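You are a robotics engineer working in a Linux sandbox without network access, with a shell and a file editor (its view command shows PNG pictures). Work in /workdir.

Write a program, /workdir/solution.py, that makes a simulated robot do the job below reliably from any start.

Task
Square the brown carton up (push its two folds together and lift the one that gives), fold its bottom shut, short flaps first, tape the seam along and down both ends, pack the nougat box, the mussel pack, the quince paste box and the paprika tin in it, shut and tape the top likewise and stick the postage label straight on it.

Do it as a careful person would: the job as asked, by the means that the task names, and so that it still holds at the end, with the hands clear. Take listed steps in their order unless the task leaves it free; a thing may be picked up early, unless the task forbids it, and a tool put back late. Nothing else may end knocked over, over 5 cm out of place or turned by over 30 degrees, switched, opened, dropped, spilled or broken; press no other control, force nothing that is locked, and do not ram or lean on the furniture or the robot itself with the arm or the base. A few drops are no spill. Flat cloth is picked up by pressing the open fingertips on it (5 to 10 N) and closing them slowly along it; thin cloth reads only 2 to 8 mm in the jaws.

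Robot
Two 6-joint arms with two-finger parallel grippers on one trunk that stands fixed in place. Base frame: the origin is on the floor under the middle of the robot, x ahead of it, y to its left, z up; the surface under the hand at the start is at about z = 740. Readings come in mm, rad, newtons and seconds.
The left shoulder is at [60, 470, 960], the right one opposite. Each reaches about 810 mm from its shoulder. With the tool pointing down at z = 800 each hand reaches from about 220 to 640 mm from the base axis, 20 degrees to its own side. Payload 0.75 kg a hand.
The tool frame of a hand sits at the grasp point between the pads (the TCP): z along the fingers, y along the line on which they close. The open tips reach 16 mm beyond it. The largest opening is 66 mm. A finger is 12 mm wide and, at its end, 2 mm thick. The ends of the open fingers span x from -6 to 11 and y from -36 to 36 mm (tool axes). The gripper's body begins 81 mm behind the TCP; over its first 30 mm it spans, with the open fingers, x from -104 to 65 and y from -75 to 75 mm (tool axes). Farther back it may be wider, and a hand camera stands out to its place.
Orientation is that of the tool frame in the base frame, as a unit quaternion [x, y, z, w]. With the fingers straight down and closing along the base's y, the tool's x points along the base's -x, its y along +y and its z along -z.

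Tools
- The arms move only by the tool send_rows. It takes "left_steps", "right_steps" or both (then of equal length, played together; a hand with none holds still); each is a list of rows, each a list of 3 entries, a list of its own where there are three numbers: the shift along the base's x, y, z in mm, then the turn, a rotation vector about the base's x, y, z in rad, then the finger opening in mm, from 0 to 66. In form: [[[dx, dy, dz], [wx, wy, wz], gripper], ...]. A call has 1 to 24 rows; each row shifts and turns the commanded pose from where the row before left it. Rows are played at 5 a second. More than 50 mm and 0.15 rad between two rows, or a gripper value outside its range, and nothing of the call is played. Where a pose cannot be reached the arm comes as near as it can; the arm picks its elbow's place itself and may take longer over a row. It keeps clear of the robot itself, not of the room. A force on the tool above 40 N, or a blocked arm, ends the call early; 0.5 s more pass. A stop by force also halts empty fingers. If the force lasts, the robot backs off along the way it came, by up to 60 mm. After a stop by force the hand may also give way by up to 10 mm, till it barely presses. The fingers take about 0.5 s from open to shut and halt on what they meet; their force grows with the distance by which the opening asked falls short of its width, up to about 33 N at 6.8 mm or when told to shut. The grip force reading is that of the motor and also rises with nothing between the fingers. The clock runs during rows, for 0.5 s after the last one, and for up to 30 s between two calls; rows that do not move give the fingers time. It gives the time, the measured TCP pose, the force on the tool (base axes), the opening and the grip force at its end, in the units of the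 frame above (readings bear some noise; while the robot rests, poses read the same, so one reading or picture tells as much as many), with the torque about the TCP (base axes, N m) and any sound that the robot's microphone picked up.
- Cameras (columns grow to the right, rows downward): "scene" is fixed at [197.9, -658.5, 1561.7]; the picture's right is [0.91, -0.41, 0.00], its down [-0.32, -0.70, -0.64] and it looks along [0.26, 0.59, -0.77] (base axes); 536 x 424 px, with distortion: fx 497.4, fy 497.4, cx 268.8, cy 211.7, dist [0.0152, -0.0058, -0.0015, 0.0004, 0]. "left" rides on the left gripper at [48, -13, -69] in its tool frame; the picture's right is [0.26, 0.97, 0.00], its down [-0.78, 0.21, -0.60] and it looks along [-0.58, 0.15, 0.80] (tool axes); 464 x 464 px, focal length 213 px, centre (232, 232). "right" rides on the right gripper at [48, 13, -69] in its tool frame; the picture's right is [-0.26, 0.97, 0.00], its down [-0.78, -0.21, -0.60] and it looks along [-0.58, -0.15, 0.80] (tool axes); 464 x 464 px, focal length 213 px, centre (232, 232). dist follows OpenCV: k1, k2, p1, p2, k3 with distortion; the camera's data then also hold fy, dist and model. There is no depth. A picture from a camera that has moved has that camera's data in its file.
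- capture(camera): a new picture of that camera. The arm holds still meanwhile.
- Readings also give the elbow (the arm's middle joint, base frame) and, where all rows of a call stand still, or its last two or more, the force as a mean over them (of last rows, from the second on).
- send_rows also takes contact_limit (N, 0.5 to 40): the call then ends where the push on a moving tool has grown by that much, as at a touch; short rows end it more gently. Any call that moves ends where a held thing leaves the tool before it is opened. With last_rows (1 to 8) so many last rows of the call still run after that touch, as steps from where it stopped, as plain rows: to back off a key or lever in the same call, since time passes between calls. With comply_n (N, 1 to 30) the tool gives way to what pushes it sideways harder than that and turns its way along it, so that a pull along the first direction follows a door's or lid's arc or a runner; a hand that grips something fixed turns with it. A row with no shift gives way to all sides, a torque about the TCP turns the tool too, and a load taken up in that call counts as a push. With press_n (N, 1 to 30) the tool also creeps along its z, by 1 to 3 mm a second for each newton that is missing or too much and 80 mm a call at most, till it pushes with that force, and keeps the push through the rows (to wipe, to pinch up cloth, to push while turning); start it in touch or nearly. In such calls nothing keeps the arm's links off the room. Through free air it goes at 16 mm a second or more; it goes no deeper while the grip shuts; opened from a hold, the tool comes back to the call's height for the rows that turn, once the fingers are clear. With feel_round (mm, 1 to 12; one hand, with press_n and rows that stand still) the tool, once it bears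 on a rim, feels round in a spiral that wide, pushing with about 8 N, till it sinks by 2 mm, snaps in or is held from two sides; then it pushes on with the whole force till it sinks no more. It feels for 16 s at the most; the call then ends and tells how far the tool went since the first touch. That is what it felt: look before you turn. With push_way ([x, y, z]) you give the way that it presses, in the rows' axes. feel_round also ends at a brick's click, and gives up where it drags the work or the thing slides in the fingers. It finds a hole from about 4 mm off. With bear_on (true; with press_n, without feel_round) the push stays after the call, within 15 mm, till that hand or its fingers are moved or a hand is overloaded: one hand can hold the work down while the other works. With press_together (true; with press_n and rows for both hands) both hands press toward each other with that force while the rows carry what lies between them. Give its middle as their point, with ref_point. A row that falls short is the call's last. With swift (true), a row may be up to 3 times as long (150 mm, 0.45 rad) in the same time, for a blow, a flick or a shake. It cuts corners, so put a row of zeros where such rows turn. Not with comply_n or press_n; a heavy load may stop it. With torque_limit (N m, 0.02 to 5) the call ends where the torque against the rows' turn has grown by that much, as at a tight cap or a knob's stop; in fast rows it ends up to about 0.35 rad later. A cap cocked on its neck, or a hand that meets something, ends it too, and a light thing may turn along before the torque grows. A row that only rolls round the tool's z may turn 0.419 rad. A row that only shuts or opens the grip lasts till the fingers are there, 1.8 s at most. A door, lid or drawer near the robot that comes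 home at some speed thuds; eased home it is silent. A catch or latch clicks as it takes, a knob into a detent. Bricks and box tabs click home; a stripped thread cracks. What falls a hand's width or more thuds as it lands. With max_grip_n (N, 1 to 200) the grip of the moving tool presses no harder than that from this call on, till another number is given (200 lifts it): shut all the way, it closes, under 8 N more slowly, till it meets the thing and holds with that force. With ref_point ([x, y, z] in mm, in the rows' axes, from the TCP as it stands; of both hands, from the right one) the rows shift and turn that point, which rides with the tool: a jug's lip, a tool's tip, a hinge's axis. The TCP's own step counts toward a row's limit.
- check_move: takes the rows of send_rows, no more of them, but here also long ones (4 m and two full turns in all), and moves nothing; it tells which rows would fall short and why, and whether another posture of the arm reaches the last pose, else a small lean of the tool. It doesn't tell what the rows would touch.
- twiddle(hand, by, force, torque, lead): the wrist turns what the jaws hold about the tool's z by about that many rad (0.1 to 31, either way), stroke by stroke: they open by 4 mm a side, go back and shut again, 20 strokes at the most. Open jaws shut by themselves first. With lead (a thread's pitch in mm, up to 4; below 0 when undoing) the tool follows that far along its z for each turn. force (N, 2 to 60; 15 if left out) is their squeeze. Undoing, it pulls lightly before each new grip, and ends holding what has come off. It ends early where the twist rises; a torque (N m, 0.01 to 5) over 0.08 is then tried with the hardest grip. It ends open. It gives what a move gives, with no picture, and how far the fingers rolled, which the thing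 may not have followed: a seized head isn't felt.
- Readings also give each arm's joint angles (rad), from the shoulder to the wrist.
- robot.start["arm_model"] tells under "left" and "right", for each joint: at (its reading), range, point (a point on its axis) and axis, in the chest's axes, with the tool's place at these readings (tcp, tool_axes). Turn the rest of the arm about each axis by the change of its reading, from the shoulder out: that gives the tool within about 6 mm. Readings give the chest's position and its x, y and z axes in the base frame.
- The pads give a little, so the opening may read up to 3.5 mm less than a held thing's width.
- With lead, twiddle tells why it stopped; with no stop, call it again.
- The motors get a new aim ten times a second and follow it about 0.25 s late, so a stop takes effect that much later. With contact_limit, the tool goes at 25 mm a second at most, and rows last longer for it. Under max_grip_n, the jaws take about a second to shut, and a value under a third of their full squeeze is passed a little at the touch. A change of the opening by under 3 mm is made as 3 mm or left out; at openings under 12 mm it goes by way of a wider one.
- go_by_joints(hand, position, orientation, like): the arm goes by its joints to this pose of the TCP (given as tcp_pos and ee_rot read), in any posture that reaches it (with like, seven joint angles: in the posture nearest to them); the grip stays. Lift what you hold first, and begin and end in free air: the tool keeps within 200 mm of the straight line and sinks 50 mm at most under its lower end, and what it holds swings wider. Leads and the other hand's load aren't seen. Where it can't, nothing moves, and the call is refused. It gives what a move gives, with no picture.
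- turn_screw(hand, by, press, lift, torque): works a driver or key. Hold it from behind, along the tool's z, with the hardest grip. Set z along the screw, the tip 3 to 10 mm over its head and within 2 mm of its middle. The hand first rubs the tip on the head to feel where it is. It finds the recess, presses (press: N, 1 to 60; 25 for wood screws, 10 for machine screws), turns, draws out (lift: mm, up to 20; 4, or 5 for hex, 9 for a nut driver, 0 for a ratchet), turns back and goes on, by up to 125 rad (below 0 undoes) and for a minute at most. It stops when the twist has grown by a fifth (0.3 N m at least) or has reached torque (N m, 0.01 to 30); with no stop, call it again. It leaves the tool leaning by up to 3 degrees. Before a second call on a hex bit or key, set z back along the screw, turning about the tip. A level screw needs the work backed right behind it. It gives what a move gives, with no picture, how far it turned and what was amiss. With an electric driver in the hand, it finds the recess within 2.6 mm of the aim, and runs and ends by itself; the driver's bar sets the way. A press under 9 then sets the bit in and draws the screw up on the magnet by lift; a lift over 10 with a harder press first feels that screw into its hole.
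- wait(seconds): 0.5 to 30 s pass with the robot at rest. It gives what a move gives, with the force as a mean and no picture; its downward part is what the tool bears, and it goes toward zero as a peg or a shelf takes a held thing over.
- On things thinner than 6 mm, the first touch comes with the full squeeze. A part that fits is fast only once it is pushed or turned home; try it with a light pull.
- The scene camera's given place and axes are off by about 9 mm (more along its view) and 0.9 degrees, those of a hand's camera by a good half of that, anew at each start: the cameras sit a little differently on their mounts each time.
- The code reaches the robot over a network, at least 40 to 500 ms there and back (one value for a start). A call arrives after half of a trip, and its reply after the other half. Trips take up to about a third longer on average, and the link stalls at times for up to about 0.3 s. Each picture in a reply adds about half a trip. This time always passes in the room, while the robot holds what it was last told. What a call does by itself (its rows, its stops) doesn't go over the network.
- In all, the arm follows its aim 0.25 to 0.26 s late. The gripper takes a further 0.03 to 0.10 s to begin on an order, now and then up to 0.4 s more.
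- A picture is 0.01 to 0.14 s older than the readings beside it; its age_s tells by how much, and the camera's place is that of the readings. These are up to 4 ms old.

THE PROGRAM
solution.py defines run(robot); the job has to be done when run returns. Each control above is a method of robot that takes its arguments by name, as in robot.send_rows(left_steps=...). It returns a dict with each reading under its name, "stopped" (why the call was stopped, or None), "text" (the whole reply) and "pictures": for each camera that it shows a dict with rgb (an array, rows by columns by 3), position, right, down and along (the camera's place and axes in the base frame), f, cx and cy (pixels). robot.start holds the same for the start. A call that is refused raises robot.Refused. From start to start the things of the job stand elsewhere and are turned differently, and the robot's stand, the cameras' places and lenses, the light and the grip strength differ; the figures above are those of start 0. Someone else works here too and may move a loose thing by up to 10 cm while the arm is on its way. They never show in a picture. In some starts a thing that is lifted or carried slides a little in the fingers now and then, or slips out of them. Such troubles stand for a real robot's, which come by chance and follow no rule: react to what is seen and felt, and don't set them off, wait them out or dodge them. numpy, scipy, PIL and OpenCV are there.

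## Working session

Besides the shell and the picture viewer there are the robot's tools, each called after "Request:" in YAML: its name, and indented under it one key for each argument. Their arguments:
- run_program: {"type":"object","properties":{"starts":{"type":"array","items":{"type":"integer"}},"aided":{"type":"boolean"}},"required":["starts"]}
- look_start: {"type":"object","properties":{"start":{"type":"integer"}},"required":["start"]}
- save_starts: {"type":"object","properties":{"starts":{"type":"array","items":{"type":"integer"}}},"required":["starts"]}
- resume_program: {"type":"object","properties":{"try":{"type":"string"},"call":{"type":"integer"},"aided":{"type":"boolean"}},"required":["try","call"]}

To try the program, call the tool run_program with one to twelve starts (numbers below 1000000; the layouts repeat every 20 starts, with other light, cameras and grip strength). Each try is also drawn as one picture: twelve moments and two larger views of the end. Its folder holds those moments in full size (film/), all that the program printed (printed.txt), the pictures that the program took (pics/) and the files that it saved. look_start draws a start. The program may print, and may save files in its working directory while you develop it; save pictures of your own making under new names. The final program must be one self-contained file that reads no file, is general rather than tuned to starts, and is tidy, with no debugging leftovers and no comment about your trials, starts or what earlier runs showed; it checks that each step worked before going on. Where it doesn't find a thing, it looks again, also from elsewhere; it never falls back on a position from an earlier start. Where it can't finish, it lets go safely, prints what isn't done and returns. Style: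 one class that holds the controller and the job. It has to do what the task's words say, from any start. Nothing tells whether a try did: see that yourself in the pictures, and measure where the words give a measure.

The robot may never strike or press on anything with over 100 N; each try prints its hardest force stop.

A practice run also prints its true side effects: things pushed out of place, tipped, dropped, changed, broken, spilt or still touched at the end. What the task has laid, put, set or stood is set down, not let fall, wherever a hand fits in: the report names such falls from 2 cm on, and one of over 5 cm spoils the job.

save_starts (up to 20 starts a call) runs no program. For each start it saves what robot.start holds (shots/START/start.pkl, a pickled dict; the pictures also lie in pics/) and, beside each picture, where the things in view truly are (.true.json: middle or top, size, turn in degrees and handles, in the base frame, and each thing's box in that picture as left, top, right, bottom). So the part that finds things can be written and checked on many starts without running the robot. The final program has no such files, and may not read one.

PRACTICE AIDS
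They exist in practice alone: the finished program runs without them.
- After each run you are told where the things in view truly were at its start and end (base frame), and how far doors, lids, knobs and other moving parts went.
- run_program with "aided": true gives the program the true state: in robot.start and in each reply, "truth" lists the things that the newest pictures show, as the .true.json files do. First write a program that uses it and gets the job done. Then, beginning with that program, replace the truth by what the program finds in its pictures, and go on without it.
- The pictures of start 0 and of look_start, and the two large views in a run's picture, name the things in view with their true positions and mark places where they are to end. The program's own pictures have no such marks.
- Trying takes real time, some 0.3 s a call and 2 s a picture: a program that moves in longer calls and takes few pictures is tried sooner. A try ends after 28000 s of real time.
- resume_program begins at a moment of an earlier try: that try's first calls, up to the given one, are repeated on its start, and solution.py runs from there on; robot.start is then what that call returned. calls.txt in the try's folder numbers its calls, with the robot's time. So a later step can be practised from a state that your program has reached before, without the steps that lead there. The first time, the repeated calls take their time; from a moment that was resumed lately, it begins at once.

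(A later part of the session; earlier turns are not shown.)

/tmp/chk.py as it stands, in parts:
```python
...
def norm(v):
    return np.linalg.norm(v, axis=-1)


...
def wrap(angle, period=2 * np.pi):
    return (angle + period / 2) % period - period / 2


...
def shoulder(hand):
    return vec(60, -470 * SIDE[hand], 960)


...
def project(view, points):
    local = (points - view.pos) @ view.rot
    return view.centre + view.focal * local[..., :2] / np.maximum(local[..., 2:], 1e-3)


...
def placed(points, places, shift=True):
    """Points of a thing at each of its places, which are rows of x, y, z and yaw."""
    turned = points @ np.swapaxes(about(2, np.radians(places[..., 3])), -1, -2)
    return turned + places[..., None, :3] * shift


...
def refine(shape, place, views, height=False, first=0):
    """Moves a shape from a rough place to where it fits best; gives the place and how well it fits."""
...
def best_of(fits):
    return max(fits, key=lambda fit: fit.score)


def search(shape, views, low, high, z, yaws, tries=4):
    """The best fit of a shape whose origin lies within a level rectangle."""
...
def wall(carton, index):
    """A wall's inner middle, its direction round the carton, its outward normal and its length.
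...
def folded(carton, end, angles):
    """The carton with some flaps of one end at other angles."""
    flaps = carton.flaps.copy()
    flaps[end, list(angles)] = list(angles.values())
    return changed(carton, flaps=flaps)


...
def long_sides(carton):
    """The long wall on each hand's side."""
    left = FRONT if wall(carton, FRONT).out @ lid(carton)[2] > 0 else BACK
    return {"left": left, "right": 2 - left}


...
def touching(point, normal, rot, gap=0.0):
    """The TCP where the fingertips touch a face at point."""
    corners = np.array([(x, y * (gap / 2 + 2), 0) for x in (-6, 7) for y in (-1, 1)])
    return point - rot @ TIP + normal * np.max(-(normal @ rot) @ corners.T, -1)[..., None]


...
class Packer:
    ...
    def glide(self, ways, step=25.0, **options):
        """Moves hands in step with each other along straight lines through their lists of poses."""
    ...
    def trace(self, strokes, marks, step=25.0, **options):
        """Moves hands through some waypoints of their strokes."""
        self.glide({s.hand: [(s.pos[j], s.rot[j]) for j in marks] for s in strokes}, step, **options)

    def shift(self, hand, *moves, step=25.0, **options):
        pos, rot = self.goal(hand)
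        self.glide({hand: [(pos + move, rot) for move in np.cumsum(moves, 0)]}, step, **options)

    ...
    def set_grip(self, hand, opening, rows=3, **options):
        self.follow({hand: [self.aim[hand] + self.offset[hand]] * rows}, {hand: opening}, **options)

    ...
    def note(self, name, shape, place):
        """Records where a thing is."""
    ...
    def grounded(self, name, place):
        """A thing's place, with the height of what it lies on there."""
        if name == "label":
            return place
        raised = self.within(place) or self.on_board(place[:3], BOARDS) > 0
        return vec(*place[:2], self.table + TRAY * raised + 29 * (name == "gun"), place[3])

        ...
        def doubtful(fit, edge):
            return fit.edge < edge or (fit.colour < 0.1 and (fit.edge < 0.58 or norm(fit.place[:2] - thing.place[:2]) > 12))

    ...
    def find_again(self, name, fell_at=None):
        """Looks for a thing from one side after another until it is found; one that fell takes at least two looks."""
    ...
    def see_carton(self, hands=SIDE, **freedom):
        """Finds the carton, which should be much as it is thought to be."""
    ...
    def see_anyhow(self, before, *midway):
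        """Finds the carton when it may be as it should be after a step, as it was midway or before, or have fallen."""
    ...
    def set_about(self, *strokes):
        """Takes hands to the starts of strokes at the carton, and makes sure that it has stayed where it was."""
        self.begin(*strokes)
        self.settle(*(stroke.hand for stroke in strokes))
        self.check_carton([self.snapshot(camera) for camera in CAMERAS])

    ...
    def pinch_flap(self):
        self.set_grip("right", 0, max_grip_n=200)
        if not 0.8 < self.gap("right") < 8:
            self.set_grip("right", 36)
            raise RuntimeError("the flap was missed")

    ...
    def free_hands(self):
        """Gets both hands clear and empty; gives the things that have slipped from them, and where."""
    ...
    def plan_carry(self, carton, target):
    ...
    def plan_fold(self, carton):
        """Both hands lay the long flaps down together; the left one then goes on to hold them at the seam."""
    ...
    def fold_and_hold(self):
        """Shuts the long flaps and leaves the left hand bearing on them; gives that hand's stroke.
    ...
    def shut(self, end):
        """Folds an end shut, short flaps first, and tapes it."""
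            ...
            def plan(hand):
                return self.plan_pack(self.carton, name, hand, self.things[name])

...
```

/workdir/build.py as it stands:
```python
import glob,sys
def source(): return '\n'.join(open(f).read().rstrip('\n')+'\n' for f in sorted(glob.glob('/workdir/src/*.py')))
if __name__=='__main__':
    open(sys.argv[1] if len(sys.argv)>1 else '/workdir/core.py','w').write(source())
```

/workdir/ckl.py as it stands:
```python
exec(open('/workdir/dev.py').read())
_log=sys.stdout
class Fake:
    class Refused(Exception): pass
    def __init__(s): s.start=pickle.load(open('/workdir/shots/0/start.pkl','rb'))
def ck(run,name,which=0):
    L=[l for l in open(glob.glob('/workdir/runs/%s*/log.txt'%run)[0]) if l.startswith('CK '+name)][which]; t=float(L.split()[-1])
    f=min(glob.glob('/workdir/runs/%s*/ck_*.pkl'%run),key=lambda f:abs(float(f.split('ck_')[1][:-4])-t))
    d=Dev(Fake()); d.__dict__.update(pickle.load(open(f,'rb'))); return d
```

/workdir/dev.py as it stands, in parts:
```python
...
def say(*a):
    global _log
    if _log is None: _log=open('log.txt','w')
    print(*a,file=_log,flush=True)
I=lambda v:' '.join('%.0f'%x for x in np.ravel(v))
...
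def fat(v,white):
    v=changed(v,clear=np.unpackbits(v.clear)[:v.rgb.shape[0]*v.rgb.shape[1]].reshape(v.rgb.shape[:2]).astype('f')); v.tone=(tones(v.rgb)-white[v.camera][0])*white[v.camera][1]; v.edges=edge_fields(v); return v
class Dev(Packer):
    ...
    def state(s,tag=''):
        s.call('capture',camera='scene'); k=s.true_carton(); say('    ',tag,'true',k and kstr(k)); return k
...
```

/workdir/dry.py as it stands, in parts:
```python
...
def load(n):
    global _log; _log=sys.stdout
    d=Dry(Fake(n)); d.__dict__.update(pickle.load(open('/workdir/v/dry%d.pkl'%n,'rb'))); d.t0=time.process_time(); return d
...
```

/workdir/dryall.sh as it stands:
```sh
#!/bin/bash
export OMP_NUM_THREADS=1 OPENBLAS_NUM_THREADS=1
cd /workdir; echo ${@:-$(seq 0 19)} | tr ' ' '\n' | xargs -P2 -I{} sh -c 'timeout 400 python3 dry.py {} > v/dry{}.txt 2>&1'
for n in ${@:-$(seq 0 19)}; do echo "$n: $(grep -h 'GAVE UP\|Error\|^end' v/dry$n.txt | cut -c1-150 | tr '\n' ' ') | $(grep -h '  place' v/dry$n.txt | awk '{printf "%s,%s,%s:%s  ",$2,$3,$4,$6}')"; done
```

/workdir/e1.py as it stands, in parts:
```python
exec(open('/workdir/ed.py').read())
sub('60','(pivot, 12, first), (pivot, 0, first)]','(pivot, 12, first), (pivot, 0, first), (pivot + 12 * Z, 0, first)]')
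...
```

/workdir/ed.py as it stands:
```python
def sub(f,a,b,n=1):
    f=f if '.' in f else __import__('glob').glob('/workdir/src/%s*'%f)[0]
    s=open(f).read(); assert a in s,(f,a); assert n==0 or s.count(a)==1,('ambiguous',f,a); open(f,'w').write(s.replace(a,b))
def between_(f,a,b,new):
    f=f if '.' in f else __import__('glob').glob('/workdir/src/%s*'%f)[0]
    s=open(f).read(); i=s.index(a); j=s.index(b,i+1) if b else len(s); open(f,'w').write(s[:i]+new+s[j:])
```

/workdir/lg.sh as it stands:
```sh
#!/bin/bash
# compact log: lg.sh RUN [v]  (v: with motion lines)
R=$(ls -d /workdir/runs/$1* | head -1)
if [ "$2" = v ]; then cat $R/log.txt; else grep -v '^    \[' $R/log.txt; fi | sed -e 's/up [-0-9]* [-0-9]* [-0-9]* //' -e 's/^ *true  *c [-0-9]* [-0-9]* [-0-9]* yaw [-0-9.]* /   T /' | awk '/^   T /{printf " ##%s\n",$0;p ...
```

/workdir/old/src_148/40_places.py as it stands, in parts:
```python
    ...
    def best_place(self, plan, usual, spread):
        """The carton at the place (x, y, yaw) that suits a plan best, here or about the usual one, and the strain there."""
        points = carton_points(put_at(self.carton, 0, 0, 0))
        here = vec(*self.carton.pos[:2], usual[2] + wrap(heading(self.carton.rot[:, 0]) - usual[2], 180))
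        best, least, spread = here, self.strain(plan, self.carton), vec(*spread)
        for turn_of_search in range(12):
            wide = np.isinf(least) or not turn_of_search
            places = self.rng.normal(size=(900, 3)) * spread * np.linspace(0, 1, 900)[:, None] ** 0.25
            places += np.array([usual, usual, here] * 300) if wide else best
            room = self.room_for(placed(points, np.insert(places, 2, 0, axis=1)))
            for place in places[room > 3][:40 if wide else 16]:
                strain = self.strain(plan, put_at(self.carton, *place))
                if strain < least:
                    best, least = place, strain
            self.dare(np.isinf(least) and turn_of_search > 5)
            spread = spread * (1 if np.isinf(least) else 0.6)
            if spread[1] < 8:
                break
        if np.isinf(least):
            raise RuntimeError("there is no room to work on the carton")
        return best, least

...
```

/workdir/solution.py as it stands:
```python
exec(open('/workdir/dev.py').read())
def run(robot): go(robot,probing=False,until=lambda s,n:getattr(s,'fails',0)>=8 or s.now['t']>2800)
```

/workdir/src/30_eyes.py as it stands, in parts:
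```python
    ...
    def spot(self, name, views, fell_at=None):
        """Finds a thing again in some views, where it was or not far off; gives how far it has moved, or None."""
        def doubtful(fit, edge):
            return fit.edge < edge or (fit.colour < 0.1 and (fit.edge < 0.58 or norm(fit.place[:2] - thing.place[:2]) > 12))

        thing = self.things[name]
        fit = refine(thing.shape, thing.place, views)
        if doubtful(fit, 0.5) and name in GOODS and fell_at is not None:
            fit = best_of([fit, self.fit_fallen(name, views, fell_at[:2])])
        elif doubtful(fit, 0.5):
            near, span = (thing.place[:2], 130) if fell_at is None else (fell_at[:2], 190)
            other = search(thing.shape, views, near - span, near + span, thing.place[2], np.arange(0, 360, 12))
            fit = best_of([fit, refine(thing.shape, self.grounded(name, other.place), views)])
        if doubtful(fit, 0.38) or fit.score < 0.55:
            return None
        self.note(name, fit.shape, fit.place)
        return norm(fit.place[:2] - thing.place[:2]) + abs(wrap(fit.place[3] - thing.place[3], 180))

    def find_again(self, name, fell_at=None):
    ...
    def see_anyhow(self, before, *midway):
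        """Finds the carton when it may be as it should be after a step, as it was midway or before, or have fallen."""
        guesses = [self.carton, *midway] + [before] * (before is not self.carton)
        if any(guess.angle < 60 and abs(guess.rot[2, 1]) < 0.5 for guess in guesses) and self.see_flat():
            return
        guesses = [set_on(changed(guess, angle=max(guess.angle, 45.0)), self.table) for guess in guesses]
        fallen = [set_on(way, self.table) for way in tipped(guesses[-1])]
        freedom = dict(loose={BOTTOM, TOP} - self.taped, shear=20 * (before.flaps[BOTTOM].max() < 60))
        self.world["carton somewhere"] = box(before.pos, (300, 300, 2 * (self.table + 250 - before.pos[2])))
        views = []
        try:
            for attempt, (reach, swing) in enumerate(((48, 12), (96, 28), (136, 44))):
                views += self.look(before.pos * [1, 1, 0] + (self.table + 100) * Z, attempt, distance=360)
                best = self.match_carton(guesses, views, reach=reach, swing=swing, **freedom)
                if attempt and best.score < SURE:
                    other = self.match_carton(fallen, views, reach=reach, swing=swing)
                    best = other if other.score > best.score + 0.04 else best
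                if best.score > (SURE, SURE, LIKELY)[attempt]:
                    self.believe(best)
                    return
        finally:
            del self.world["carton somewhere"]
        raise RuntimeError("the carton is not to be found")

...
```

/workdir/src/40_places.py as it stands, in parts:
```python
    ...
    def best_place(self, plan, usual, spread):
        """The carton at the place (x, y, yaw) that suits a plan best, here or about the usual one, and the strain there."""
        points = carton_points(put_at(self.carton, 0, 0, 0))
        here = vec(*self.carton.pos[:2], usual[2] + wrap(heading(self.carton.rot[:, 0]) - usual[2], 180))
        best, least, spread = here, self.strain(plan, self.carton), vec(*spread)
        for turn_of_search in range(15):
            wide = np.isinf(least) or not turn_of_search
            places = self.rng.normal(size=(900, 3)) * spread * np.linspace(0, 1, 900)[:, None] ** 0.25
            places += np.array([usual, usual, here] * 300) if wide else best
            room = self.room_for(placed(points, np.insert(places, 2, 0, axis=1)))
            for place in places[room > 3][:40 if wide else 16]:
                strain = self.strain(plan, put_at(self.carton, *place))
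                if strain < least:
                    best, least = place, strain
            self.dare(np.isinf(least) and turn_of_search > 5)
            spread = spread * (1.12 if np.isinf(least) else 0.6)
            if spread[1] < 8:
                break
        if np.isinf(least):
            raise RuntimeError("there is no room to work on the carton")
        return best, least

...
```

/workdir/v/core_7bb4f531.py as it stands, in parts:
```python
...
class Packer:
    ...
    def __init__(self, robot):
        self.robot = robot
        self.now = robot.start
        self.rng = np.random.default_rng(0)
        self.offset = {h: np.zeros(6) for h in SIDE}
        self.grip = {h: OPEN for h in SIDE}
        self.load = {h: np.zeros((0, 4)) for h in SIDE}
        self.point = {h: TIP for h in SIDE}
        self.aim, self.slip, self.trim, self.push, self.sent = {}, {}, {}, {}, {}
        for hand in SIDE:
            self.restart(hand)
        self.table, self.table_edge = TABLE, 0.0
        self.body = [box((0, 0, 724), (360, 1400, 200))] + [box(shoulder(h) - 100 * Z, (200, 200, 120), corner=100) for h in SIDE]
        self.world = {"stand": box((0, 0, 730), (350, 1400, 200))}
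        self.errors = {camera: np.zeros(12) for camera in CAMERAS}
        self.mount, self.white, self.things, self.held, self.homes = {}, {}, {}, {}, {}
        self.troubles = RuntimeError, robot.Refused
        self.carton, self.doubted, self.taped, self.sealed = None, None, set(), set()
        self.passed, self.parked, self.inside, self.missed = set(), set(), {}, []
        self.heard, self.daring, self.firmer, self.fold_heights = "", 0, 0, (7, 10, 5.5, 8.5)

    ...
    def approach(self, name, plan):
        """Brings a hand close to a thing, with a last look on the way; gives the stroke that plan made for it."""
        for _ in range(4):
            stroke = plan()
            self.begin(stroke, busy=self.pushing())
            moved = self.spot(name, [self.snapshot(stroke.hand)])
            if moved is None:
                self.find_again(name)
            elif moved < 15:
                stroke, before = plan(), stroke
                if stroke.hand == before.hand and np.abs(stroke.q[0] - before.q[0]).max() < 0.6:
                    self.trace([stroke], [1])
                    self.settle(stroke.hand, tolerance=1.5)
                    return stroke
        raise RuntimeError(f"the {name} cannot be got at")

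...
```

```bash
cd /workdir && pkill -f dryall.sh; pkill xargs; pkill -f dry.py; cat > /tmp/e4.py <<'EOF'
exec(open('/workdir/ed.py').read())
sub('20','box(shoulder(h) - 100 * Z, (200, 200, 120), corner=100)','box(shoulder(h) - 100 * Z, (230, 230, 120), corner=115)')
sub('30','''        if doubtful(fit, 0.38) or fit.score < 0.55:
            return None
        self.note(name, fit.shape, fit.place)
        return norm(fit.place[:2] - thing.place[:2]) + abs(wrap(fit.place[3] - thing.place[3], 180))
''','''        moved = norm(fit.place[:2] - thing.place[:2]) + abs(wrap(fit.place[3] - thing.place[3], 180))
        if doubtful(fit, 0.5 if len(views) == 1 and moved > 15 else 0.38) or fit.score < 0.55:
            return None
        self.note(name, fit.shape, fit.place)
        return moved
''')
sub('30','enumerate(((48, 12), (96, 28), (136, 44))):','enumerate(((48, 12), (96, 28), (136, 44), (136, 92))):')
sub('30','if best.score > (SURE, SURE, LIKELY)[attempt]:','if best.score > (SURE if attempt < 3 else LIKELY):')
EOF
python3 /tmp/e4.py; (./dryall.sh 10 5 19 16 11 18 0 7 > v/dryall.txt 2>&1 &); W=200 ./lg.sh 149_start296 | sed -n '/== packing/,/CK pack_next  call 56/p' | grep -v "fit " | head -24; grep -h "spot" runs/14*/log.txt | awk '{for(i=1;i<=NF;i++) if($i=="moved"){m=$(i+1);e=$(i+3)}; if(m>15||m=="None")print}' | cut -c1-110 | head -40
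```

```text
== packing it t 964
  place 363 -169 -4 strain 4.8 now 372 -201 3 strain 7.5 (3 s)
CK carry 363 -169 call 477 t 971
CK spread  call 494 t 995
  place 363 -393 -13 strain 19.4 now 357 -168 -4 strain 32.5 (16 s)
CK carry 363 -393 call 510 t 1045
CK pack_next  call 525 t 1068
   move nougat box 579 7 747 89 -> 343 -140 739 15
   [529] spot nougat box moved 32.0 e 0.41 c 0.33 581 -23 747 267 err 2 -29 0 -2.2 tilt 0
   [531] spot nougat box moved 32.7 e 0.44 c 0.33 578 8 747 89 err -1 1 0 -0.0 tilt 0
   [533] spot nougat box moved 43.5 e 0.42 c 0.36 581 -35 747 268 err 2 -41 0 -1.1 tilt 0
   [535] spot nougat box moved 13.1 e 0.38 c 0.32 582 -23 747 267 err 3 -29 0 -2.2 tilt 0
  [541] STOPPED stopped in row 4 (right hand): the held thing left the tool; the commanded pose is now the measured one
  FAILED pack_next  : stopped in row 4 (right hand): the held thing left the tool; the commanded pose is now the measured one @ follow:992 < glide:1013 < trace:1017 < grasp:1598
   [552] spot nougat box moved 24.2 e 0.57 c 0.44 587 1 747 88 err -0 -0 0 0.2 tilt 0
CK pack_next  call 558 t 1143
   move nougat box 587 1 747 88 -> 313 -140 739 165
   [561] spot nougat box moved 0.7 e 0.52 c 0.36 586 1 747 88 err -1 0 0 0.2 tilt 0
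   [584] spot nougat box moved 2.5 e 0.62 c 0.42 316 -139 739 165 err -1 0 0 0.5 tilt 0
CK pack_next  call 585 t 1194
   move nougat box 316 -139 739 165 -> 298 -380 746 77
   [587] spot nougat box moved 0.4 e 0.60 c 0.45 316 -140 739 165 err -2 -0 0 0.5 tilt 0
   [607] spot nougat box moved 6.9 e 0.66 c 0.32 302 -382 746 80 err -0 -3 0 -0.7 tilt 0
CK pack_next  call 611 t 1238
   [395] spot nougat box moved 111.7 e 0.68 c 0.52 377 153 775 113 err 0 0 0 -0.0 tilt 0
   [416] spot nougat box moved 139.1 e 0.67 c 0.48 301 162 764 -4 err -0 -0 0 0.0 tilt 16
   [440] spot nougat box moved 300.3 e 0.76 c 0.41 477 -67 739 8 err 178 -229 -24 12.2 tilt 16
   [462] spot nougat box moved 129.8 e 0.72 c 0.50 405 33 803 0 err -0 0 0 -0.0 tilt 163
   [485] spot mussel pack moved 176.6 e 0.72 c 0.35 435 65 827 24 err 1 0 -1 0.3 tilt 32
   [470] spot mussel pack moved 101.6 e 0.68 c 0.34 285 -105 737 221 err 1 -0 0 -0.4 tilt 0
   [746] spot gun moved 17.2 e 0.64 c 0.60 503 -477 775 347 err -1 2 0 -0.7 tilt 0
   [850] spot label moved 16.7 e 0.81 c 0.53 412 -85 839 183 err 0 1 1 0.2 tilt 0
   [529] spot nougat box moved 32.0 e 0.41 c 0.33 581 -23 747 267 err 2 -29 0 -2.2 tilt 0
   [531] spot nougat box moved 32.7 e 0.44 c 0.33 578 8 747 89 err -1 1 0 -0.0 tilt 0
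   [533] spot nougat box moved 43.5 e 0.42 c 0.36 581 -35 747 268 err 2 -41 0 -1.1 tilt 0
   [552] spot nougat box moved 24.2 e 0.57 c 0.44 587 1 747 88 err -0 -0 0 0.2 tilt 0
   [853] spot gun moved 15.1 e 0.73 c 0.61 445 -635 776 366 err 1 -2 0 -0.1 tilt 0
```

```bash
cd /workdir && cat > /tmp/a.py <<'EOF'
exec(open('/workdir/ckl.py').read())
from PIL import Image
ims=[]
for n in (529,531,533,535,561):
    D=pickle.load(open('runs/149_start296/spot_%04d.pkl'%n,'rb')); vs=[fat(v,D['white']) for v in D['views']]; t=D['thing']; pl=vec(*D['true']['mine'][:2],t.place[2],t.place[3])
    f=refine(t.shape,pl,vs); g=refine(t.shape,t.place,vs); o=search(t.shape,vs,t.place[:2]-130,t.place[:2]+130,t.place[2],np.arange(0,360,12))
    print(n,*['| %s e %.2f c %.2f s %.2f'%(I(x.place),x.edge,x.colour,x.score) for x in (f,g,o)])
    im=vs[0].rgb.copy()
    for x,col in((f,(0,255,0)),(o,(255,0,0))):
        for a,b in project(vs[0],placed(x.shape.edges[:,:3],x.place)): cv2.circle(im,(int(a),int(b)),1,col,-1)
    ims.append(im)
Image.fromarray(np.hstack(ims[:4])).save('v/m.png')
EOF
OMP_NUM_THREADS=1 python3 /tmp/a.py
```

```text
529 | 582 1 747 88 e 0.42 c 0.22 s 0.55 | 582 4 747 88 e 0.42 c 0.29 s 0.59 | 581 -23 747 267 e 0.41 c 0.33 s 0.61
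531 | 578 7 747 269 e 0.44 c 0.35 s 0.65 | 578 -10 747 269 e 0.32 c 0.33 s 0.52 | 578 8 747 89 e 0.44 c 0.33 s 0.64
533 | 582 3 747 88 e 0.41 c 0.27 s 0.57 | 578 8 747 89 e 0.37 c 0.37 s 0.59 | 581 -35 747 268 e 0.42 c 0.36 s 0.63
535 | 578 7 747 269 e 0.41 c 0.36 s 0.63 | 581 -36 747 268 e 0.39 c 0.29 s 0.57 | 582 -18 747 268 e 0.38 c 0.31 s 0.57
561 | 586 1 747 88 e 0.52 c 0.35 s 0.74 | 586 1 747 88 e 0.52 c 0.36 s 0.74 | 586 1 747 88 e 0.52 c 0.36 s 0.74
```

View /workdir/v/m.png

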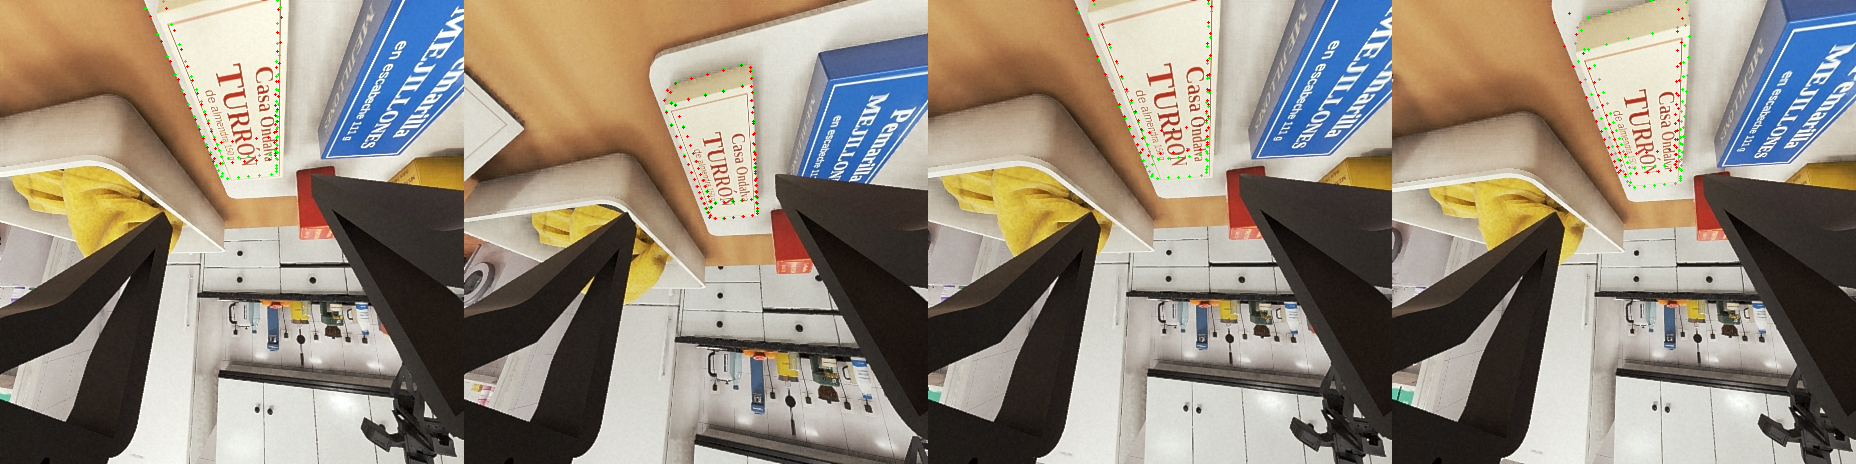

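```bash
cd /workdir && cat > /tmp/e5.py <<'EOF'
exec(open('/workdir/ed.py').read())
sub('30','''            fit = best_of([fit, refine(thing.shape, self.grounded(name, other.place), views)])
''','''            other = refine(thing.shape, self.grounded(name, other.place), views)
            fit = other if other.score > fit.score + 0.07 else fit
''')
sub('35','''        for _ in range(4):
            stroke = plan()
''','''        just_found = False
        for _ in range(4):
            stroke = plan()
''')
sub('35','''            if moved is None:
                self.find_again(name)
            elif moved < 15:
''','''            if moved is None and not just_found:
                self.find_again(name)
                just_found = True
            elif moved is None or moved < 15:
''')
EOF
python3 /tmp/e5.py; sleep 330; cat v/dryall.txt
```

```text
(no output)
```

```bash
cd /workdir && sleep 100; cat v/dryall.txt; for n in 10 5 19 16 11 18; do echo "$n: $(grep -h '  place\|^CK' v/dry$n.txt | sed -n '1,/bend_square/p' | sed 's/ t [0-9]* cpu [0-9]*//; s/ ([0-9]* s)//; s/strain //g' | tr '\n' ';' | cut -c1-260) $(tail -1 v/dry$n.txt | cut -c1-60)"; done
```

```text
10: end t 1220 calls 629 cpu 86  | 354,-345,-88:11.4  380,-262,-70:0.8  356,-237,-23:8.8  355,-227,-10:4.1  313,-224,-3:6.9  390,-385,-27:20.2  369,-234,-19:12.8  381,-235,-14:7.4  
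5: end t 1285 calls 660 cpu 99  | 362,-292,-90:7.8  425,-240,-80:0.2  371,-197,-18:7.4  374,-230,8:5.5  352,-194,5:5.4  352,-366,-11:10.6  368,-217,-27:9.9  349,-188,-1:6.4  
19: end t 1168 calls 599 cpu 80  | 404,-310,-82:5.7  430,-233,-64:0.7  363,-205,-12:3.9  390,-193,2:1.7  361,-192,-10:6.2  390,-341,-10:8.6  378,-206,-18:9.4  371,-233,22:3.4  
16: end t 1274 calls 662 cpu 116  | 436,-296,-56:9.9  380,-263,-81:0.3  380,-185,-20:7.6  363,-215,1:10.4  364,-171,-0:4.6  392,-383,-7:19.0  368,-217,-28:5.9  388,-265,-22:1.8  
11: GAVE UP there is no room to work on the carton @ best_place:1716 < bring:1721 < square_up:2031 end t 1287 calls 669 cpu 120  | 417,-202,-83:17.7  433,-231,-75:0.2  417,-194,-25:12.2  420,-180,-1:6.9  419,-111,-4:3.3  405,-292,0:17.2  420,-153,-25:9.6  402,-109,0:4.6  
18: end t 1211 calls 617 cpu 88  | 421,-298,-67:3.8  422,-236,-84:0.4  379,-191,-17:7.4  361,-187,6:2.9  339,-160,-2:3.9  384,-345,-4:8.8  374,-197,-23:7.0  354,-181,14:4.3  
0: end t 1223 calls 627 cpu 94  | 439,-285,-68:5.5  438,-236,-79:0.2  367,-188,-17:6.3  363,-202,-5:3.1  345,-170,-6:4.7  365,-363,-8:8.9  379,-195,-26:3.7  368,-182,-17:1.7  
7: end t 1150 calls 596 cpu 87  | 379,-250,-82:4.0  423,-236,-82:0.2  369,-208,-12:3.9  401,-187,2:1.9  379,-182,-28:5.5  406,-303,-15:8.0  378,-160,-20:6.3  362,-145,12:3.4  
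10:   place 354 -345 -88 11.4 now 355 -373 -72 inf;CK drag 354 -345;CK drag 354 -345;CK open_up ;CK shove 430 -317;CK stand_up ;  place 380 -262 -70 0.8 now 420 -317 -84 inf;CK carry 380 -262;CK bend_square ; end t 1220 calls 629 cpu 86
5:   place 362 -292 -90 7.8 now 346 -304 86 11.6;CK drag 362 -292;CK open_up ;CK shove 441 -272;CK stand_up ;  place 425 -240 -80 0.2 now 420 -272 -90 3.6;CK carry 425 -240;CK bend_square ; end t 1285 calls 660 cpu 99
19:   place 404 -310 -82 5.7 now 440 -319 85 11.7;CK drag 404 -310;CK open_up ;CK shove 449 -278;CK stand_up ;  place 430 -233 -64 0.7 now 420 -278 -82 2.9;CK bend_square ; end t 1168 calls 599 cpu 80
16:   place 436 -296 -56 9.9 now 473 -333 80 inf;CK drag 436 -296;CK drag 436 -296;CK drag 436 -296;CK drag 436 -296;CK open_up ;CK stand_up ;  place 380 -263 -81 0.3 now 420 -265 -70 2.6;CK bend_square ; end t 1274 calls 662 cpu 116
11:   place 417 -202 -83 17.7 now 496 -213 81 inf;CK drag 417 -202;CK open_up ;CK shove 522 -174;CK shove 602 -177;CK stand_up ;  place 433 -231 -75 0.2 now 420 -177 -83 0.8;CK bend_square ; end t 1287 calls 669 cpu 120
18:   place 421 -298 -67 3.8 now 463 -301 -86 13.7;CK drag 421 -298;CK open_up ;CK stand_up ;  place 422 -236 -84 0.4 now 408 -267 -67 3.1;CK carry 422 -236;CK bend_square ; end t 1211 calls 617 cpu 88
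```

```bash
cd /workdir && cat > /tmp/e6.py <<'EOF'
exec(open('/workdir/ed.py').read())
sub('40','for turn_of_search in range(15):','for turn_of_search in range(18):')
sub('40','spread = spread * (1.12 if np.isinf(least) else 0.6)','spread = spread * (1 if np.isinf(least) else 0.6)')
sub('40','''            places += np.array([usual, usual, here] * 300) if wide else best
''','''            places = places * (1 + turn_of_search % 3 // 2) + [usual, usual, here] * 300 if wide else places + best
''')
EOF
python3 /tmp/e6.py; sed -n '/def best_place/,/def bring/p' src/40_places.py; ./dryall.sh 11 16
```

```text
    def best_place(self, plan, usual, spread):
        """The carton at the place (x, y, yaw) that suits a plan best, here or about the usual one, and the strain there."""
        points = carton_points(put_at(self.carton, 0, 0, 0))
        here = vec(*self.carton.pos[:2], usual[2] + wrap(heading(self.carton.rot[:, 0]) - usual[2], 180))
        best, least, spread = here, self.strain(plan, self.carton), vec(*spread)
        for turn_of_search in range(18):
            wide = np.isinf(least) or not turn_of_search
            places = self.rng.normal(size=(900, 3)) * spread * np.linspace(0, 1, 900)[:, None] ** 0.25
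            places = places * (1 + turn_of_search % 3 // 2) + [usual, usual, here] * 300 if wide else places + best
            room = self.room_for(placed(points, np.insert(places, 2, 0, axis=1)))
            for place in places[room > 3][:40 if wide else 16]:
                strain = self.strain(plan, put_at(self.carton, *place))
                if strain < least:
                    best, least = place, strain
            self.dare(np.isinf(least) and turn_of_search > 5)
            spread = spread * (1 if np.isinf(least) else 0.6)
            if spread[1] < 8:
                break
        if np.isinf(least):
            raise RuntimeError("there is no room to work on the carton")
        return best, least

    def bring(self, plan, move, usual, spread=(35, 60, 10), slack=2.5):
11: end t 1286 calls 664 cpu 93  | 416,-202,-82:17.6  414,-234,-74:0.2  417,-157,-27:15.5  407,-179,6:5.9  411,-132,-5:3.9  401,-295,-1:16.8  420,-151,-26:9.6  402,-156,2:5.6  
16: end t 1274 calls 662 cpu 112  | 436,-296,-56:9.9  380,-263,-81:0.3  380,-185,-20:7.6  363,-215,1:10.4  364,-171,-0:4.6  392,-383,-7:19.0  368,-217,-28:5.9  388,-265,-22:1.8  
```

```bash
cd /workdir && grep "^CK" runs/149_start271/log.txt | head -24 | tr '\n' ';'; cat > x_fold.py <<'EOF'
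exec(open('/workdir/dev.py').read())
def run(robot):
    d=Dev(robot); d.probing=False; d.verbose=True
    try:
        left,right=d.plan_fold(d.carton); d.set_about(right,left); d.trace([left,right],[1],20)
        d.trace([left],range(2,12),10,pushes={'left':-3*Z}); d.state('one flap'); d.free_hands(); d.see_carton(loose=[BOTTOM],reach=64) if 0 else d.see_anyhow(folded(d.carton,BOTTOM,{long_sides(d.carton)['left']:50}))
        d.until=lambda s,n:getattr(s,'fails',0)>=3
        d.shut(BOTTOM)
    except SystemExit: pass
    except Exception: say(traceback.format_exc())
EOF
cp x_fold.py solution.py
```

```text
CK drag 416 -201 call 55 t 167;CK open_up  call 77 t 206;CK shove 524 -175 call 109 t 267;CK shove 627 -176 call 123 t 298;CK stand_up  call 137 t 331;CK carry 397 -234 call 155 t 370;CK bend_square  call 173 t 406;CK carry 417 -185 call 192 t 459;CK crease 1 call 208 t 490;CK crease 3 call 228 t 533;CK seal  call 250 t 580;CK drag 410 -154 call 326 t 752;CK roll_over  call 349 t 796;CK spread  call 395 t 876;CK carry 450 -292 call 414 t 926;CK pack_next  call 429 t 949;CK pack_next  call 453 t 994;CK pack_next  call 479 t 1050;CK pack_next  call 499 t 1084;CK pack_next  call 519 t 1122;CK pack_next  call 533 t 1149;CK pack_next  call 557 t 1198;CK pack_next  call 579 t 1246;CK pack_next  call 599 t 1284;
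```

Request:
resume_program:
  try: "149_start271"
  call: 250
  aided: true

```text
start 271: the program ran to its end; ended at 819 s after 115 calls; force stops 0; side effects: none; picture: runs/150_start271/film.png
truly, at the start (base frame, mm): nougat box middle [646.0, 78.0, 759.0], turned 93.0 degrees; brown carton inside top [459.0, -133.0, 816.0], turned -99.0 degrees; mussel pack middle [561.0, 63.0, 762.0], turned 88.0 degrees; quince paste box middle [460.0, 187.0, 766.0], turned 87.0 degrees; paprika tin middle [580.0, 188.0, 781.0], turned 97.0 degrees; postage label middle [446.0, 62.0, 823.0], turned 91.0 degrees; label feeder middle [420.0, 61.0, 785.0], turned 91.0 degrees; brown carton left bottom flap middle [425.0, -94.0, 748.0], turned to 0.0 degrees (shut 90.0, open 0.0); brown carton front bottom flap middle [416.0, -126.0, 742.0], turned to 0.0 degrees (shut 90.0, open 0.0); brown carton back bottom flap middle [393.0, -269.0, 751.0], turned to 0.0 degrees (shut 90.0, open 0.0); brown carton left wall middle [506.0, -108.0, 748.0], turned to 2.0 degrees (shut 90.0, open 0.0); brown carton back wall middle [477.0, -283.0, 751.0], turned to 178.0 degrees (shut 90.0, open 0.0)
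truly, at the end (base frame, mm): brown carton middle [370.0, -248.0, 861.0], turned -26.0 degrees; nougat box middle [646.0, 83.0, 759.0], turned 93.0 degrees; brown carton inside top [403.0, -181.0, 904.0], turned -26.0 degrees; mussel pack middle [562.0, 67.0, 762.0], turned 88.0 degrees; quince paste box middle [459.0, 190.0, 766.0], turned 87.0 degrees; paprika tin middle [579.0, 192.0, 781.0], turned 97.0 degrees; postage label middle [447.0, 65.0, 823.0], turned 91.0 degrees; brown carton left bottom flap middle [342.0, -153.0, 902.0], turned to 95.0 degrees (shut 90.0, open 0.0); brown carton left wall middle [310.0, -136.0, 861.0], turned to 87.3 degrees (shut 90.0, open 0.0); brown carton front bottom flap middle [386.0, -215.0, 909.0], turned to 90.5 degrees (shut 90.0, open 0.0); brown carton back bottom flap middle [425.0, -151.0, 910.0], turned to 90.1 degrees (shut 90.0, open 0.0); brown carton left top flap middle [309.0, -135.0, 780.0], turned to -1.1 degrees (shut 90.0, open 0.0); brown carton back wall middle [441.0, -117.0, 861.0], turned to 92.7 degrees (shut 90.0, open 0.0); brown carton right bottom flap middle [469.0, -212.0, 905.0], turned to 91.8 degrees (shut 90.0, open 0.0); brown carton front top flap middle [370.0, -247.0, 776.0], turned to 1.4 degrees (shut 90.0, open 0.0); brown carton back top flap middle [441.0, -118.0, 776.0], turned to 0.4 degrees (shut 90.0, open 0.0)
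truly, parts that move: brown carton left bottom flap turns from 90 (shut) to 0 (open) degrees: 0 at the start, 0 to 153.2 on the way, 95 at the end; brown carton front bottom flap turns from 90 (shut) to 0 (open) degrees: 0 at the start, 0 to 90.6 on the way, 90.5 at the end; brown carton back bottom flap turns from 90 (shut) to 0 (open) degrees: 0 at the start, -1.7 to 90.4 on the way, 90.1 at the end; brown carton left wall turns from 90 (shut) to 0 (open) degrees: 2 at the start, 2 to 135 on the way, 87.3 at the end; brown carton back wall turns from 90 (shut) to 0 (open) degrees: 178 at the start, 45 to 178 on the way, 92.7 at the end; brown carton left top flap turns from 90 (shut) to 0 (open) degrees: 0 at the start, -1.2 to 4.1 on the way, -1.1 at the end; brown carton front top flap turns from 90 (shut) to 0 (open) degrees: 0 at the start, -0.2 to 4.5 on the way, 1.4 at the end; brown carton back top flap turns from 90 (shut) to 0 (open) degrees: 0 at the start, -1.7 to 1.8 on the way, 0.4 at the end
```

```bash
cd /workdir; W=200 ./lg.sh 150_start271 v | head -30; W=200 ./lg.sh 149_start271 v | sed -n '/CK seal  call 250/,+14p'
```

```text
loaded /workdir/runs/149_start271/ck_580.00.pkl
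   [258] fit 0.39 c 429 -178 859 yaw -31.0 th 88 fl 3 90 -3 87 | 0 0 0 0 (lrs, 0 s) ##   T th 87 fl 1 92 -1 92 | 0 -0 1 -1  err -1 -0 0 0.5
    [259] run:5 l 483 -78 956 e -1 -1 -3 F -15 14 0 gap 0.0 | r 372 -268 967 e 1 2 1 F 2 -1 6 gap 0.0 
    [260] run:6 l 466 -131 912 e 23 15 -6 F 7 6 5 gap 0.0 
     one flap true c 414 -206 859 yaw -36.0 th 87 fl 20 92 2 91 | 2 -0 -2 -1
    [262] withdraw:1641 r 343 -320 1007 e 1 -1 -0 F 8 3 -1 gap 0.0 
    [263] withdraw:1627 l 443 -144 906 e -0 1 -12 F -8 8 1 gap 0.0 
    [264] withdraw:1641 l 446 -81 945 e 2 -0 1 F 14 -14 -5 gap 0.0 
    [265] withdraw:1641 l 446 -16 968 e 0 -1 -1 F 13 -11 -3 gap 0.0 
    [267] travel:1239 l 355 -33 1067 e -1 2 1 F -1 2 -6 
    [270] travel:1239 r 329 -324 1051 e 1 -1 -1 F 6 4 2 
   [272] fit 0.42 c 398 -224 859 yaw -36.0 th 88 fl 6 90 3 87 | 0 0 0 0 (lrs, 2 s) ##   T th 87 fl 7 92 2 91 | 2 -0 -2 -1  err 1 1 0 -0.5
  place 417 -183 -26 strain 11.1 now 398 -224 -36 strain inf (10 s)
CK carry 417 -183 call 273 t 630
   [278] fit 0.42 c 398 -224 859 yaw -35.8 th 88 fl 6 90 3 87 | 0 0 0 0 (lrs, 0 s) ##   T th 87 fl 7 92 2 91 | 2 -0 -2 -1  err 1 1 0 -0.3
    [279] carry:1805 r 358 -278 966 e 2 -0 -2 F 2 1 6 gap 35.7 
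    [280] pinch_flap:1580 r 358 -278 965 e 2 -1 -4 F -2 -0 5 gap 2.5 
    [281] carry:1807 r 384 -244 966 e -1 -1 -3 F 1 -1 4 gap 2.3 
    [282] carry:1809 r 384 -244 963 e -0 -0 -6 F -5 -5 -1 gap 36.3 
    [283] carry:1810 r 385 -239 1010 e -1 -0 -3 F -0 -0 -6 gap 36.3 
   [288] fit 0.42 c 414 -184 859 yaw -25.6 th 88 fl 6 90 0 87 | 0 0 0 0 (lrs, 1 s) ##   T th 87 fl 6 92 1 91 | 1 -0 -2 -1  err 0 -0 0 0.2
CK seal  call 289 t 655
   [297] fit 0.38 c 414 -186 859 yaw -26.2 th 88 fl 6 90 0 87 | 0 0 0 0 (lrs, 1 s) ##   T th 87 fl 6 92 1 91 | 1 -0 0 -1  err 0 -2 0 -0.4
    [298] fold_and_hold:2119 l 456 -83 957 e -3 -1 -5 F -11 13 1 gap 0.0 | r 366 -278 967 e -1 -0 -1 F 2 -1 6 gap 0.0 
    [299] fold_and_hold:2120 l 424 -151 923 e -1 -0 4 F 5 -4 8 gap 0.0 | r 400 -211 928 e 3 2 6 F 3 -1 15 gap 0.0 
    [300] fold_and_hold:2124 l 423 -152 921 e -2 -1 2 F 4 -3 8 gap 0.0 | r 400 -210 928 e 3 3 6 F 5 0 25 gap 0.0 
    [301] fold_and_hold:2125 l 363 -162 921 e 3 3 -1 F 6 -5 7 gap 0.0 
    [302] fold_and_hold:2126 l 357 -164 921 e -3 0 -2 F 8 -13 26 gap 0.0 | r 400 -211 928 e 2 2 6 F -5 -1 11 gap 0.0 
    [303] fold_and_hold:2128 r 380 -251 1008 e 0 -2 -4 F 0 1 -8 gap 0.0 
   [306] fit 0.35 c 410 -182 859 yaw -26.5 th 90 fl 87 90 87 90 | 0 0 0 0 (rs, 1 s) ##   T th 87 fl 91 92 88 99 | 2 -0 0 -1  err -3 3 0 -0.3
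CK seal  call 250 t 580
   [257] fit 0.39 c 429 -178 859 yaw -31.0 th 88 fl 3 90 -3 87 | 0 0 0 0 (lrs, 0 s) ##   T th 87 fl 1 92 -1 92 | 0 -0 1 -1  err -1 -0 0 0.5
    [258] fold_and_hold:2115 l 482 -78 956 e -2 -0 -3 F -16 13 1 gap 0.0 | r 371 -268 968 e -0 2 1 F 1 -1 5 gap 0.0 
    [259] fold_and_hold:2116 l 444 -146 921 e 0 -0 4 F 4 -4 8 gap 0.0 | r 410 -204 923 e 0 2 2 F -0 -3 11 gap 0.0 
    [260] fold_and_hold:2120 l 443 -146 919 e -1 -1 2 F 2 -3 9 gap 0.0 | r 410 -203 923 e 0 3 2 F 8 3 20 gap 0.0 
    [261] fold_and_hold:2121 l 382 -150 920 e 5 3 -1 F 1 2 7 gap 0.0 
    [262] fold_and_hold:2122 l 378 -152 920 e 0 1 -2 F 6 -8 23 gap 0.0 | r 410 -204 923 e -0 2 2 F -4 -2 8 gap 0.0 
    [263] fold_and_hold:2124 r 388 -239 1009 e -2 1 -2 F -1 2 -6 gap 0.0 
   [266] fit 0.32 c 427 -174 859 yaw -34.3 th 90 fl 87 90 87 90 | 0 0 0 0 (rs, 1 s) ##   T th 87 fl 90 92 89 93 | 3 -0 1 -1  err -2 2 0 -0.5
   [269] fit 0.40 c 426 -173 859 yaw -34.0 th 90 fl 87 90 87 90 | 0 0 0 0 (rsrs, 1 s) ##   T th 87 fl 90 92 89 93 | 2 -0 1 -1  err -3 2 0 -0.2
   [271] spot gun moved 3.2 e 0.63 c 0.59 495 -471 775 354 err -2 2 0 -1.6 tilt 0
   [275] spot gun moved 0.9 e 0.64 c 0.57 495 -471 775 354 err -2 2 0 -1.3 tilt 0
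    [276] approach:1554 r 438 -485 804 e -1 -1 -2 F -7 0 4 gap 59.7 
    [279] grasp:1585 r 442 -484 765 e 0 1 -1 F -8 -0 11 gap 59.7 
    [280] grasp:1589 r 443 -483 765 e 1 1 -1 F -5 0 6 gap 22.2 
```

```bash
cd /workdir && cat > x_fold.py <<'EOF'
exec(open('/workdir/dev.py').read())
FOLD='left'
def run(robot):
    d=Dev(robot); d.probing=False; d.verbose=True
    try:
        S=dict(zip(SIDE,d.plan_fold(d.carton))); a,b=S[FOLD],S[OTHER[FOLD]]; d.set_about(S['right'],S['left']); d.trace([a,b],[1],20)
        w=wall(d.carton,long_sides(d.carton)[b.hand]); rot=b.rot[1]; p=touching(w.middle+BOARD*w.out+30*Z,w.out,rot)
        d.glide({b.hand:[(p+25*w.out,rot),(p,rot)]},10)
        d.trace([a],range(2,12),10,pushes={a.hand:-3*Z}); d.state('one flap'); d.shift(b.hand,25*w.out); d.free_hands(); d.see_anyhow(folded(d.carton,BOTTOM,{long_sides(d.carton)[FOLD]:50}))
        d.seal=lambda:(d.fold_and_hold(),d.state('folded'),sys.exit())
        d.until=lambda s,n:getattr(s,'fails',0)>=3
        d.shut(BOTTOM)
    except SystemExit: pass
    except Exception: say(traceback.format_exc())
EOF
cp x_fold.py solution.py
```

```text
(no output)
```

Request:
resume_program:
  try: "149_start271"
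  call: 250
  aided: true

```text
start 271: the program ran to its end; ended at 634 s after 24 calls; force stops 0; side effects: none; picture: runs/151_start271/film.png
truly, at the start (base frame, mm): nougat box middle [646.0, 78.0, 759.0], turned 93.0 degrees; brown carton inside top [459.0, -133.0, 816.0], turned -99.0 degrees; mussel pack middle [561.0, 63.0, 762.0], turned 88.0 degrees; quince paste box middle [460.0, 187.0, 766.0], turned 87.0 degrees; paprika tin middle [580.0, 188.0, 781.0], turned 97.0 degrees; postage label middle [446.0, 62.0, 823.0], turned 91.0 degrees; label feeder middle [420.0, 61.0, 785.0], turned 91.0 degrees; brown carton left bottom flap middle [425.0, -94.0, 748.0], turned to 0.0 degrees (shut 90.0, open 0.0); brown carton front bottom flap middle [416.0, -126.0, 742.0], turned to 0.0 degrees (shut 90.0, open 0.0); brown carton back bottom flap middle [393.0, -269.0, 751.0], turned to 0.0 degrees (shut 90.0, open 0.0); brown carton left wall middle [506.0, -108.0, 748.0], turned to 2.0 degrees (shut 90.0, open 0.0); brown carton back wall middle [477.0, -283.0, 751.0], turned to 178.0 degrees (shut 90.0, open 0.0)
truly, at the end (base frame, mm): brown carton middle [346.0, -284.0, 861.0], turned -34.0 degrees; nougat box middle [646.0, 83.0, 759.0], turned 93.0 degrees; brown carton inside top [387.0, -223.0, 904.0], turned -34.0 degrees; mussel pack middle [562.0, 67.0, 762.0], turned 88.0 degrees; quince paste box middle [459.0, 190.0, 766.0], turned 87.0 degrees; paprika tin middle [579.0, 192.0, 781.0], turned 97.0 degrees; postage label middle [447.0, 65.0, 823.0], turned 91.0 degrees; brown carton front bottom flap middle [346.0, -284.0, 947.0], turned to 0.7 degrees (shut 90.0, open 0.0); brown carton left bottom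 flap middle [331.0, -187.0, 905.0], turned to 91.4 degrees (shut 90.0, open 0.0); brown carton back bottom flap middle [434.0, -165.0, 947.0], turned to 1.5 degrees (shut 90.0, open 0.0); brown carton right bottom flap middle [449.0, -262.0, 905.0], turned to 91.6 degrees (shut 90.0, open 0.0); brown carton left wall middle [301.0, -165.0, 861.0], turned to 87.3 degrees (shut 90.0, open 0.0); brown carton right wall middle [479.0, -284.0, 861.0], turned to 87.3 degrees (shut 90.0, open 0.0); brown carton back wall middle [434.0, -165.0, 861.0], turned to 92.7 degrees (shut 90.0, open 0.0); brown carton front top flap middle [346.0, -283.0, 776.0], turned to 1.9 degrees (shut 90.0, open 0.0); label feeder middle [421.0, 64.0, 785.0], turned 91.0 degrees
truly, parts that move: brown carton left bottom flap turns from 90 (shut) to 0 (open) degrees: 0 at the start, 0 to 91.5 on the way, 91.4 at the end; brown carton front bottom flap turns from 90 (shut) to 0 (open) degrees: 0 at the start, 0 to 0.7 on the way, 0.7 at the end; brown carton back bottom flap turns from 90 (shut) to 0 (open) degrees: 0 at the start, -1.4 to 6.5 on the way, 1.5 at the end; brown carton left wall turns from 90 (shut) to 0 (open) degrees: 2 at the start, 2 to 87.4 on the way, 87.3 at the end; brown carton back wall turns from 90 (shut) to 0 (open) degrees: 178 at the start, 92.6 to 178 on the way, 92.7 at the end; brown carton right bottom flap turns from 90 (shut) to 0 (open) degrees: 91.6 at the start, 91.6 to 91.6 on the way, 91.6 at the end; brown carton right wall turns from 90 (shut) to 0 (open) degrees: 87.4 at the start, 87.3 to 87.4 on the way, 87.3 at the end; brown carton front top flap turns from 90 (shut) to 0 (open) degrees: 0.1 at the start, 0.1 to 14.4 on the way, 1.9 at the end
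```

```bash
cd /workdir; W=200 ./lg.sh 151_start271 v | grep -v "withdraw\|travel" | head -50
```

```text
loaded /workdir/runs/149_start271/ck_580.00.pkl
   [257] fit 0.39 c 429 -178 859 yaw -31.0 th 88 fl 3 90 -3 87 | 0 0 0 0 (lrs, 0 s) ##   T th 87 fl 1 92 -1 92 | 0 -0 1 -1  err -1 -0 0 0.5
    [258] run:6 l 483 -78 956 e -2 -1 -3 F -15 14 0 gap 0.0 | r 370 -268 966 e -2 2 -0 F 2 -1 6 gap 0.0 
    [259] run:8 r 380 -256 898 e 0 1 -3 F -8 -6 2 gap 0.0 
    [260] run:9 l 492 -115 925 e 49 30 7 F 12 14 9 gap 0.0 
     one flap true c 439 -184 859 yaw -42.8 th 87 fl 1 92 6 91 | 5 -0 1 -1
    [262] run:9 r 367 -279 896 e 0 -2 -5 F 4 -0 -5 gap 0.0 
   [273] fit 0.41 c 397 -227 859 yaw -34.7 th 88 fl 3 90 0 87 | 0 0 0 0 (lrs, 3 s) ##   T th 87 fl 1 92 2 91 | 2 -0 1 -1  err -1 -1 0 -0.6
  place 421 -177 -27 strain 10.8 now 397 -227 -35 strain inf (10 s)
Traceback (most recent call last):
  File "solution.py", line 12, in run
    d.shut(BOTTOM)
    ~~~~~~^^^^^^^^
  File "/workdir/v/core_6951a250.py", line 2266, in shut
    self.bring(whole_plan, self.carry, (375, -165, -20))
    ~~~~~~~~~~^^^^^^^^^^^^^^^^^^^^^^^^^^^^^^^^^^^^^^^^^^
  File "/workdir/v/core_6951a250.py", line 1725, in bring
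    self.attempt(move, put_at(self.carton, *place))
    ~~~~~~~~~~~~^^^^^^^^^^^^^^^^^^^^^^^^^^^^^^^^^^^
  File "<string>", line 114, in attempt
  File "<string>", line 56, in ck
AttributeError: Can't get local object 'run.<locals>.<lambda>'
```

```bash
cd /workdir && cat > x_fold.py <<'EOF'
exec(open('/workdir/dev.py').read())
def seal(d): d.fold_and_hold(); d.state('folded'); sys.exit()
Dev.seal=seal
def run(robot):
    d=Dev(robot); d.probing=False; d.verbose=True
    try:
        a=d.plan_fold(d.carton)[0]; b=d.plan_carry(d.carton,d.carton); d.set_about(b,a); d.trace([a,b],[1],15); d.pinch_flap()
        d.trace([a],range(2,12),10,pushes={a.hand:-3*Z}); d.state('one flap'); d.set_grip('right',36); d.free_hands(); d.see_anyhow(folded(d.carton,BOTTOM,{long_sides(d.carton)['left']:50}))
        d.until=lambda s,n:getattr(s,'fails',0)>=3
        d.shut(BOTTOM)
    except SystemExit: pass
    except Exception: say(traceback.format_exc())
EOF
cp x_fold.py solution.py
```

```text
(no output)
```

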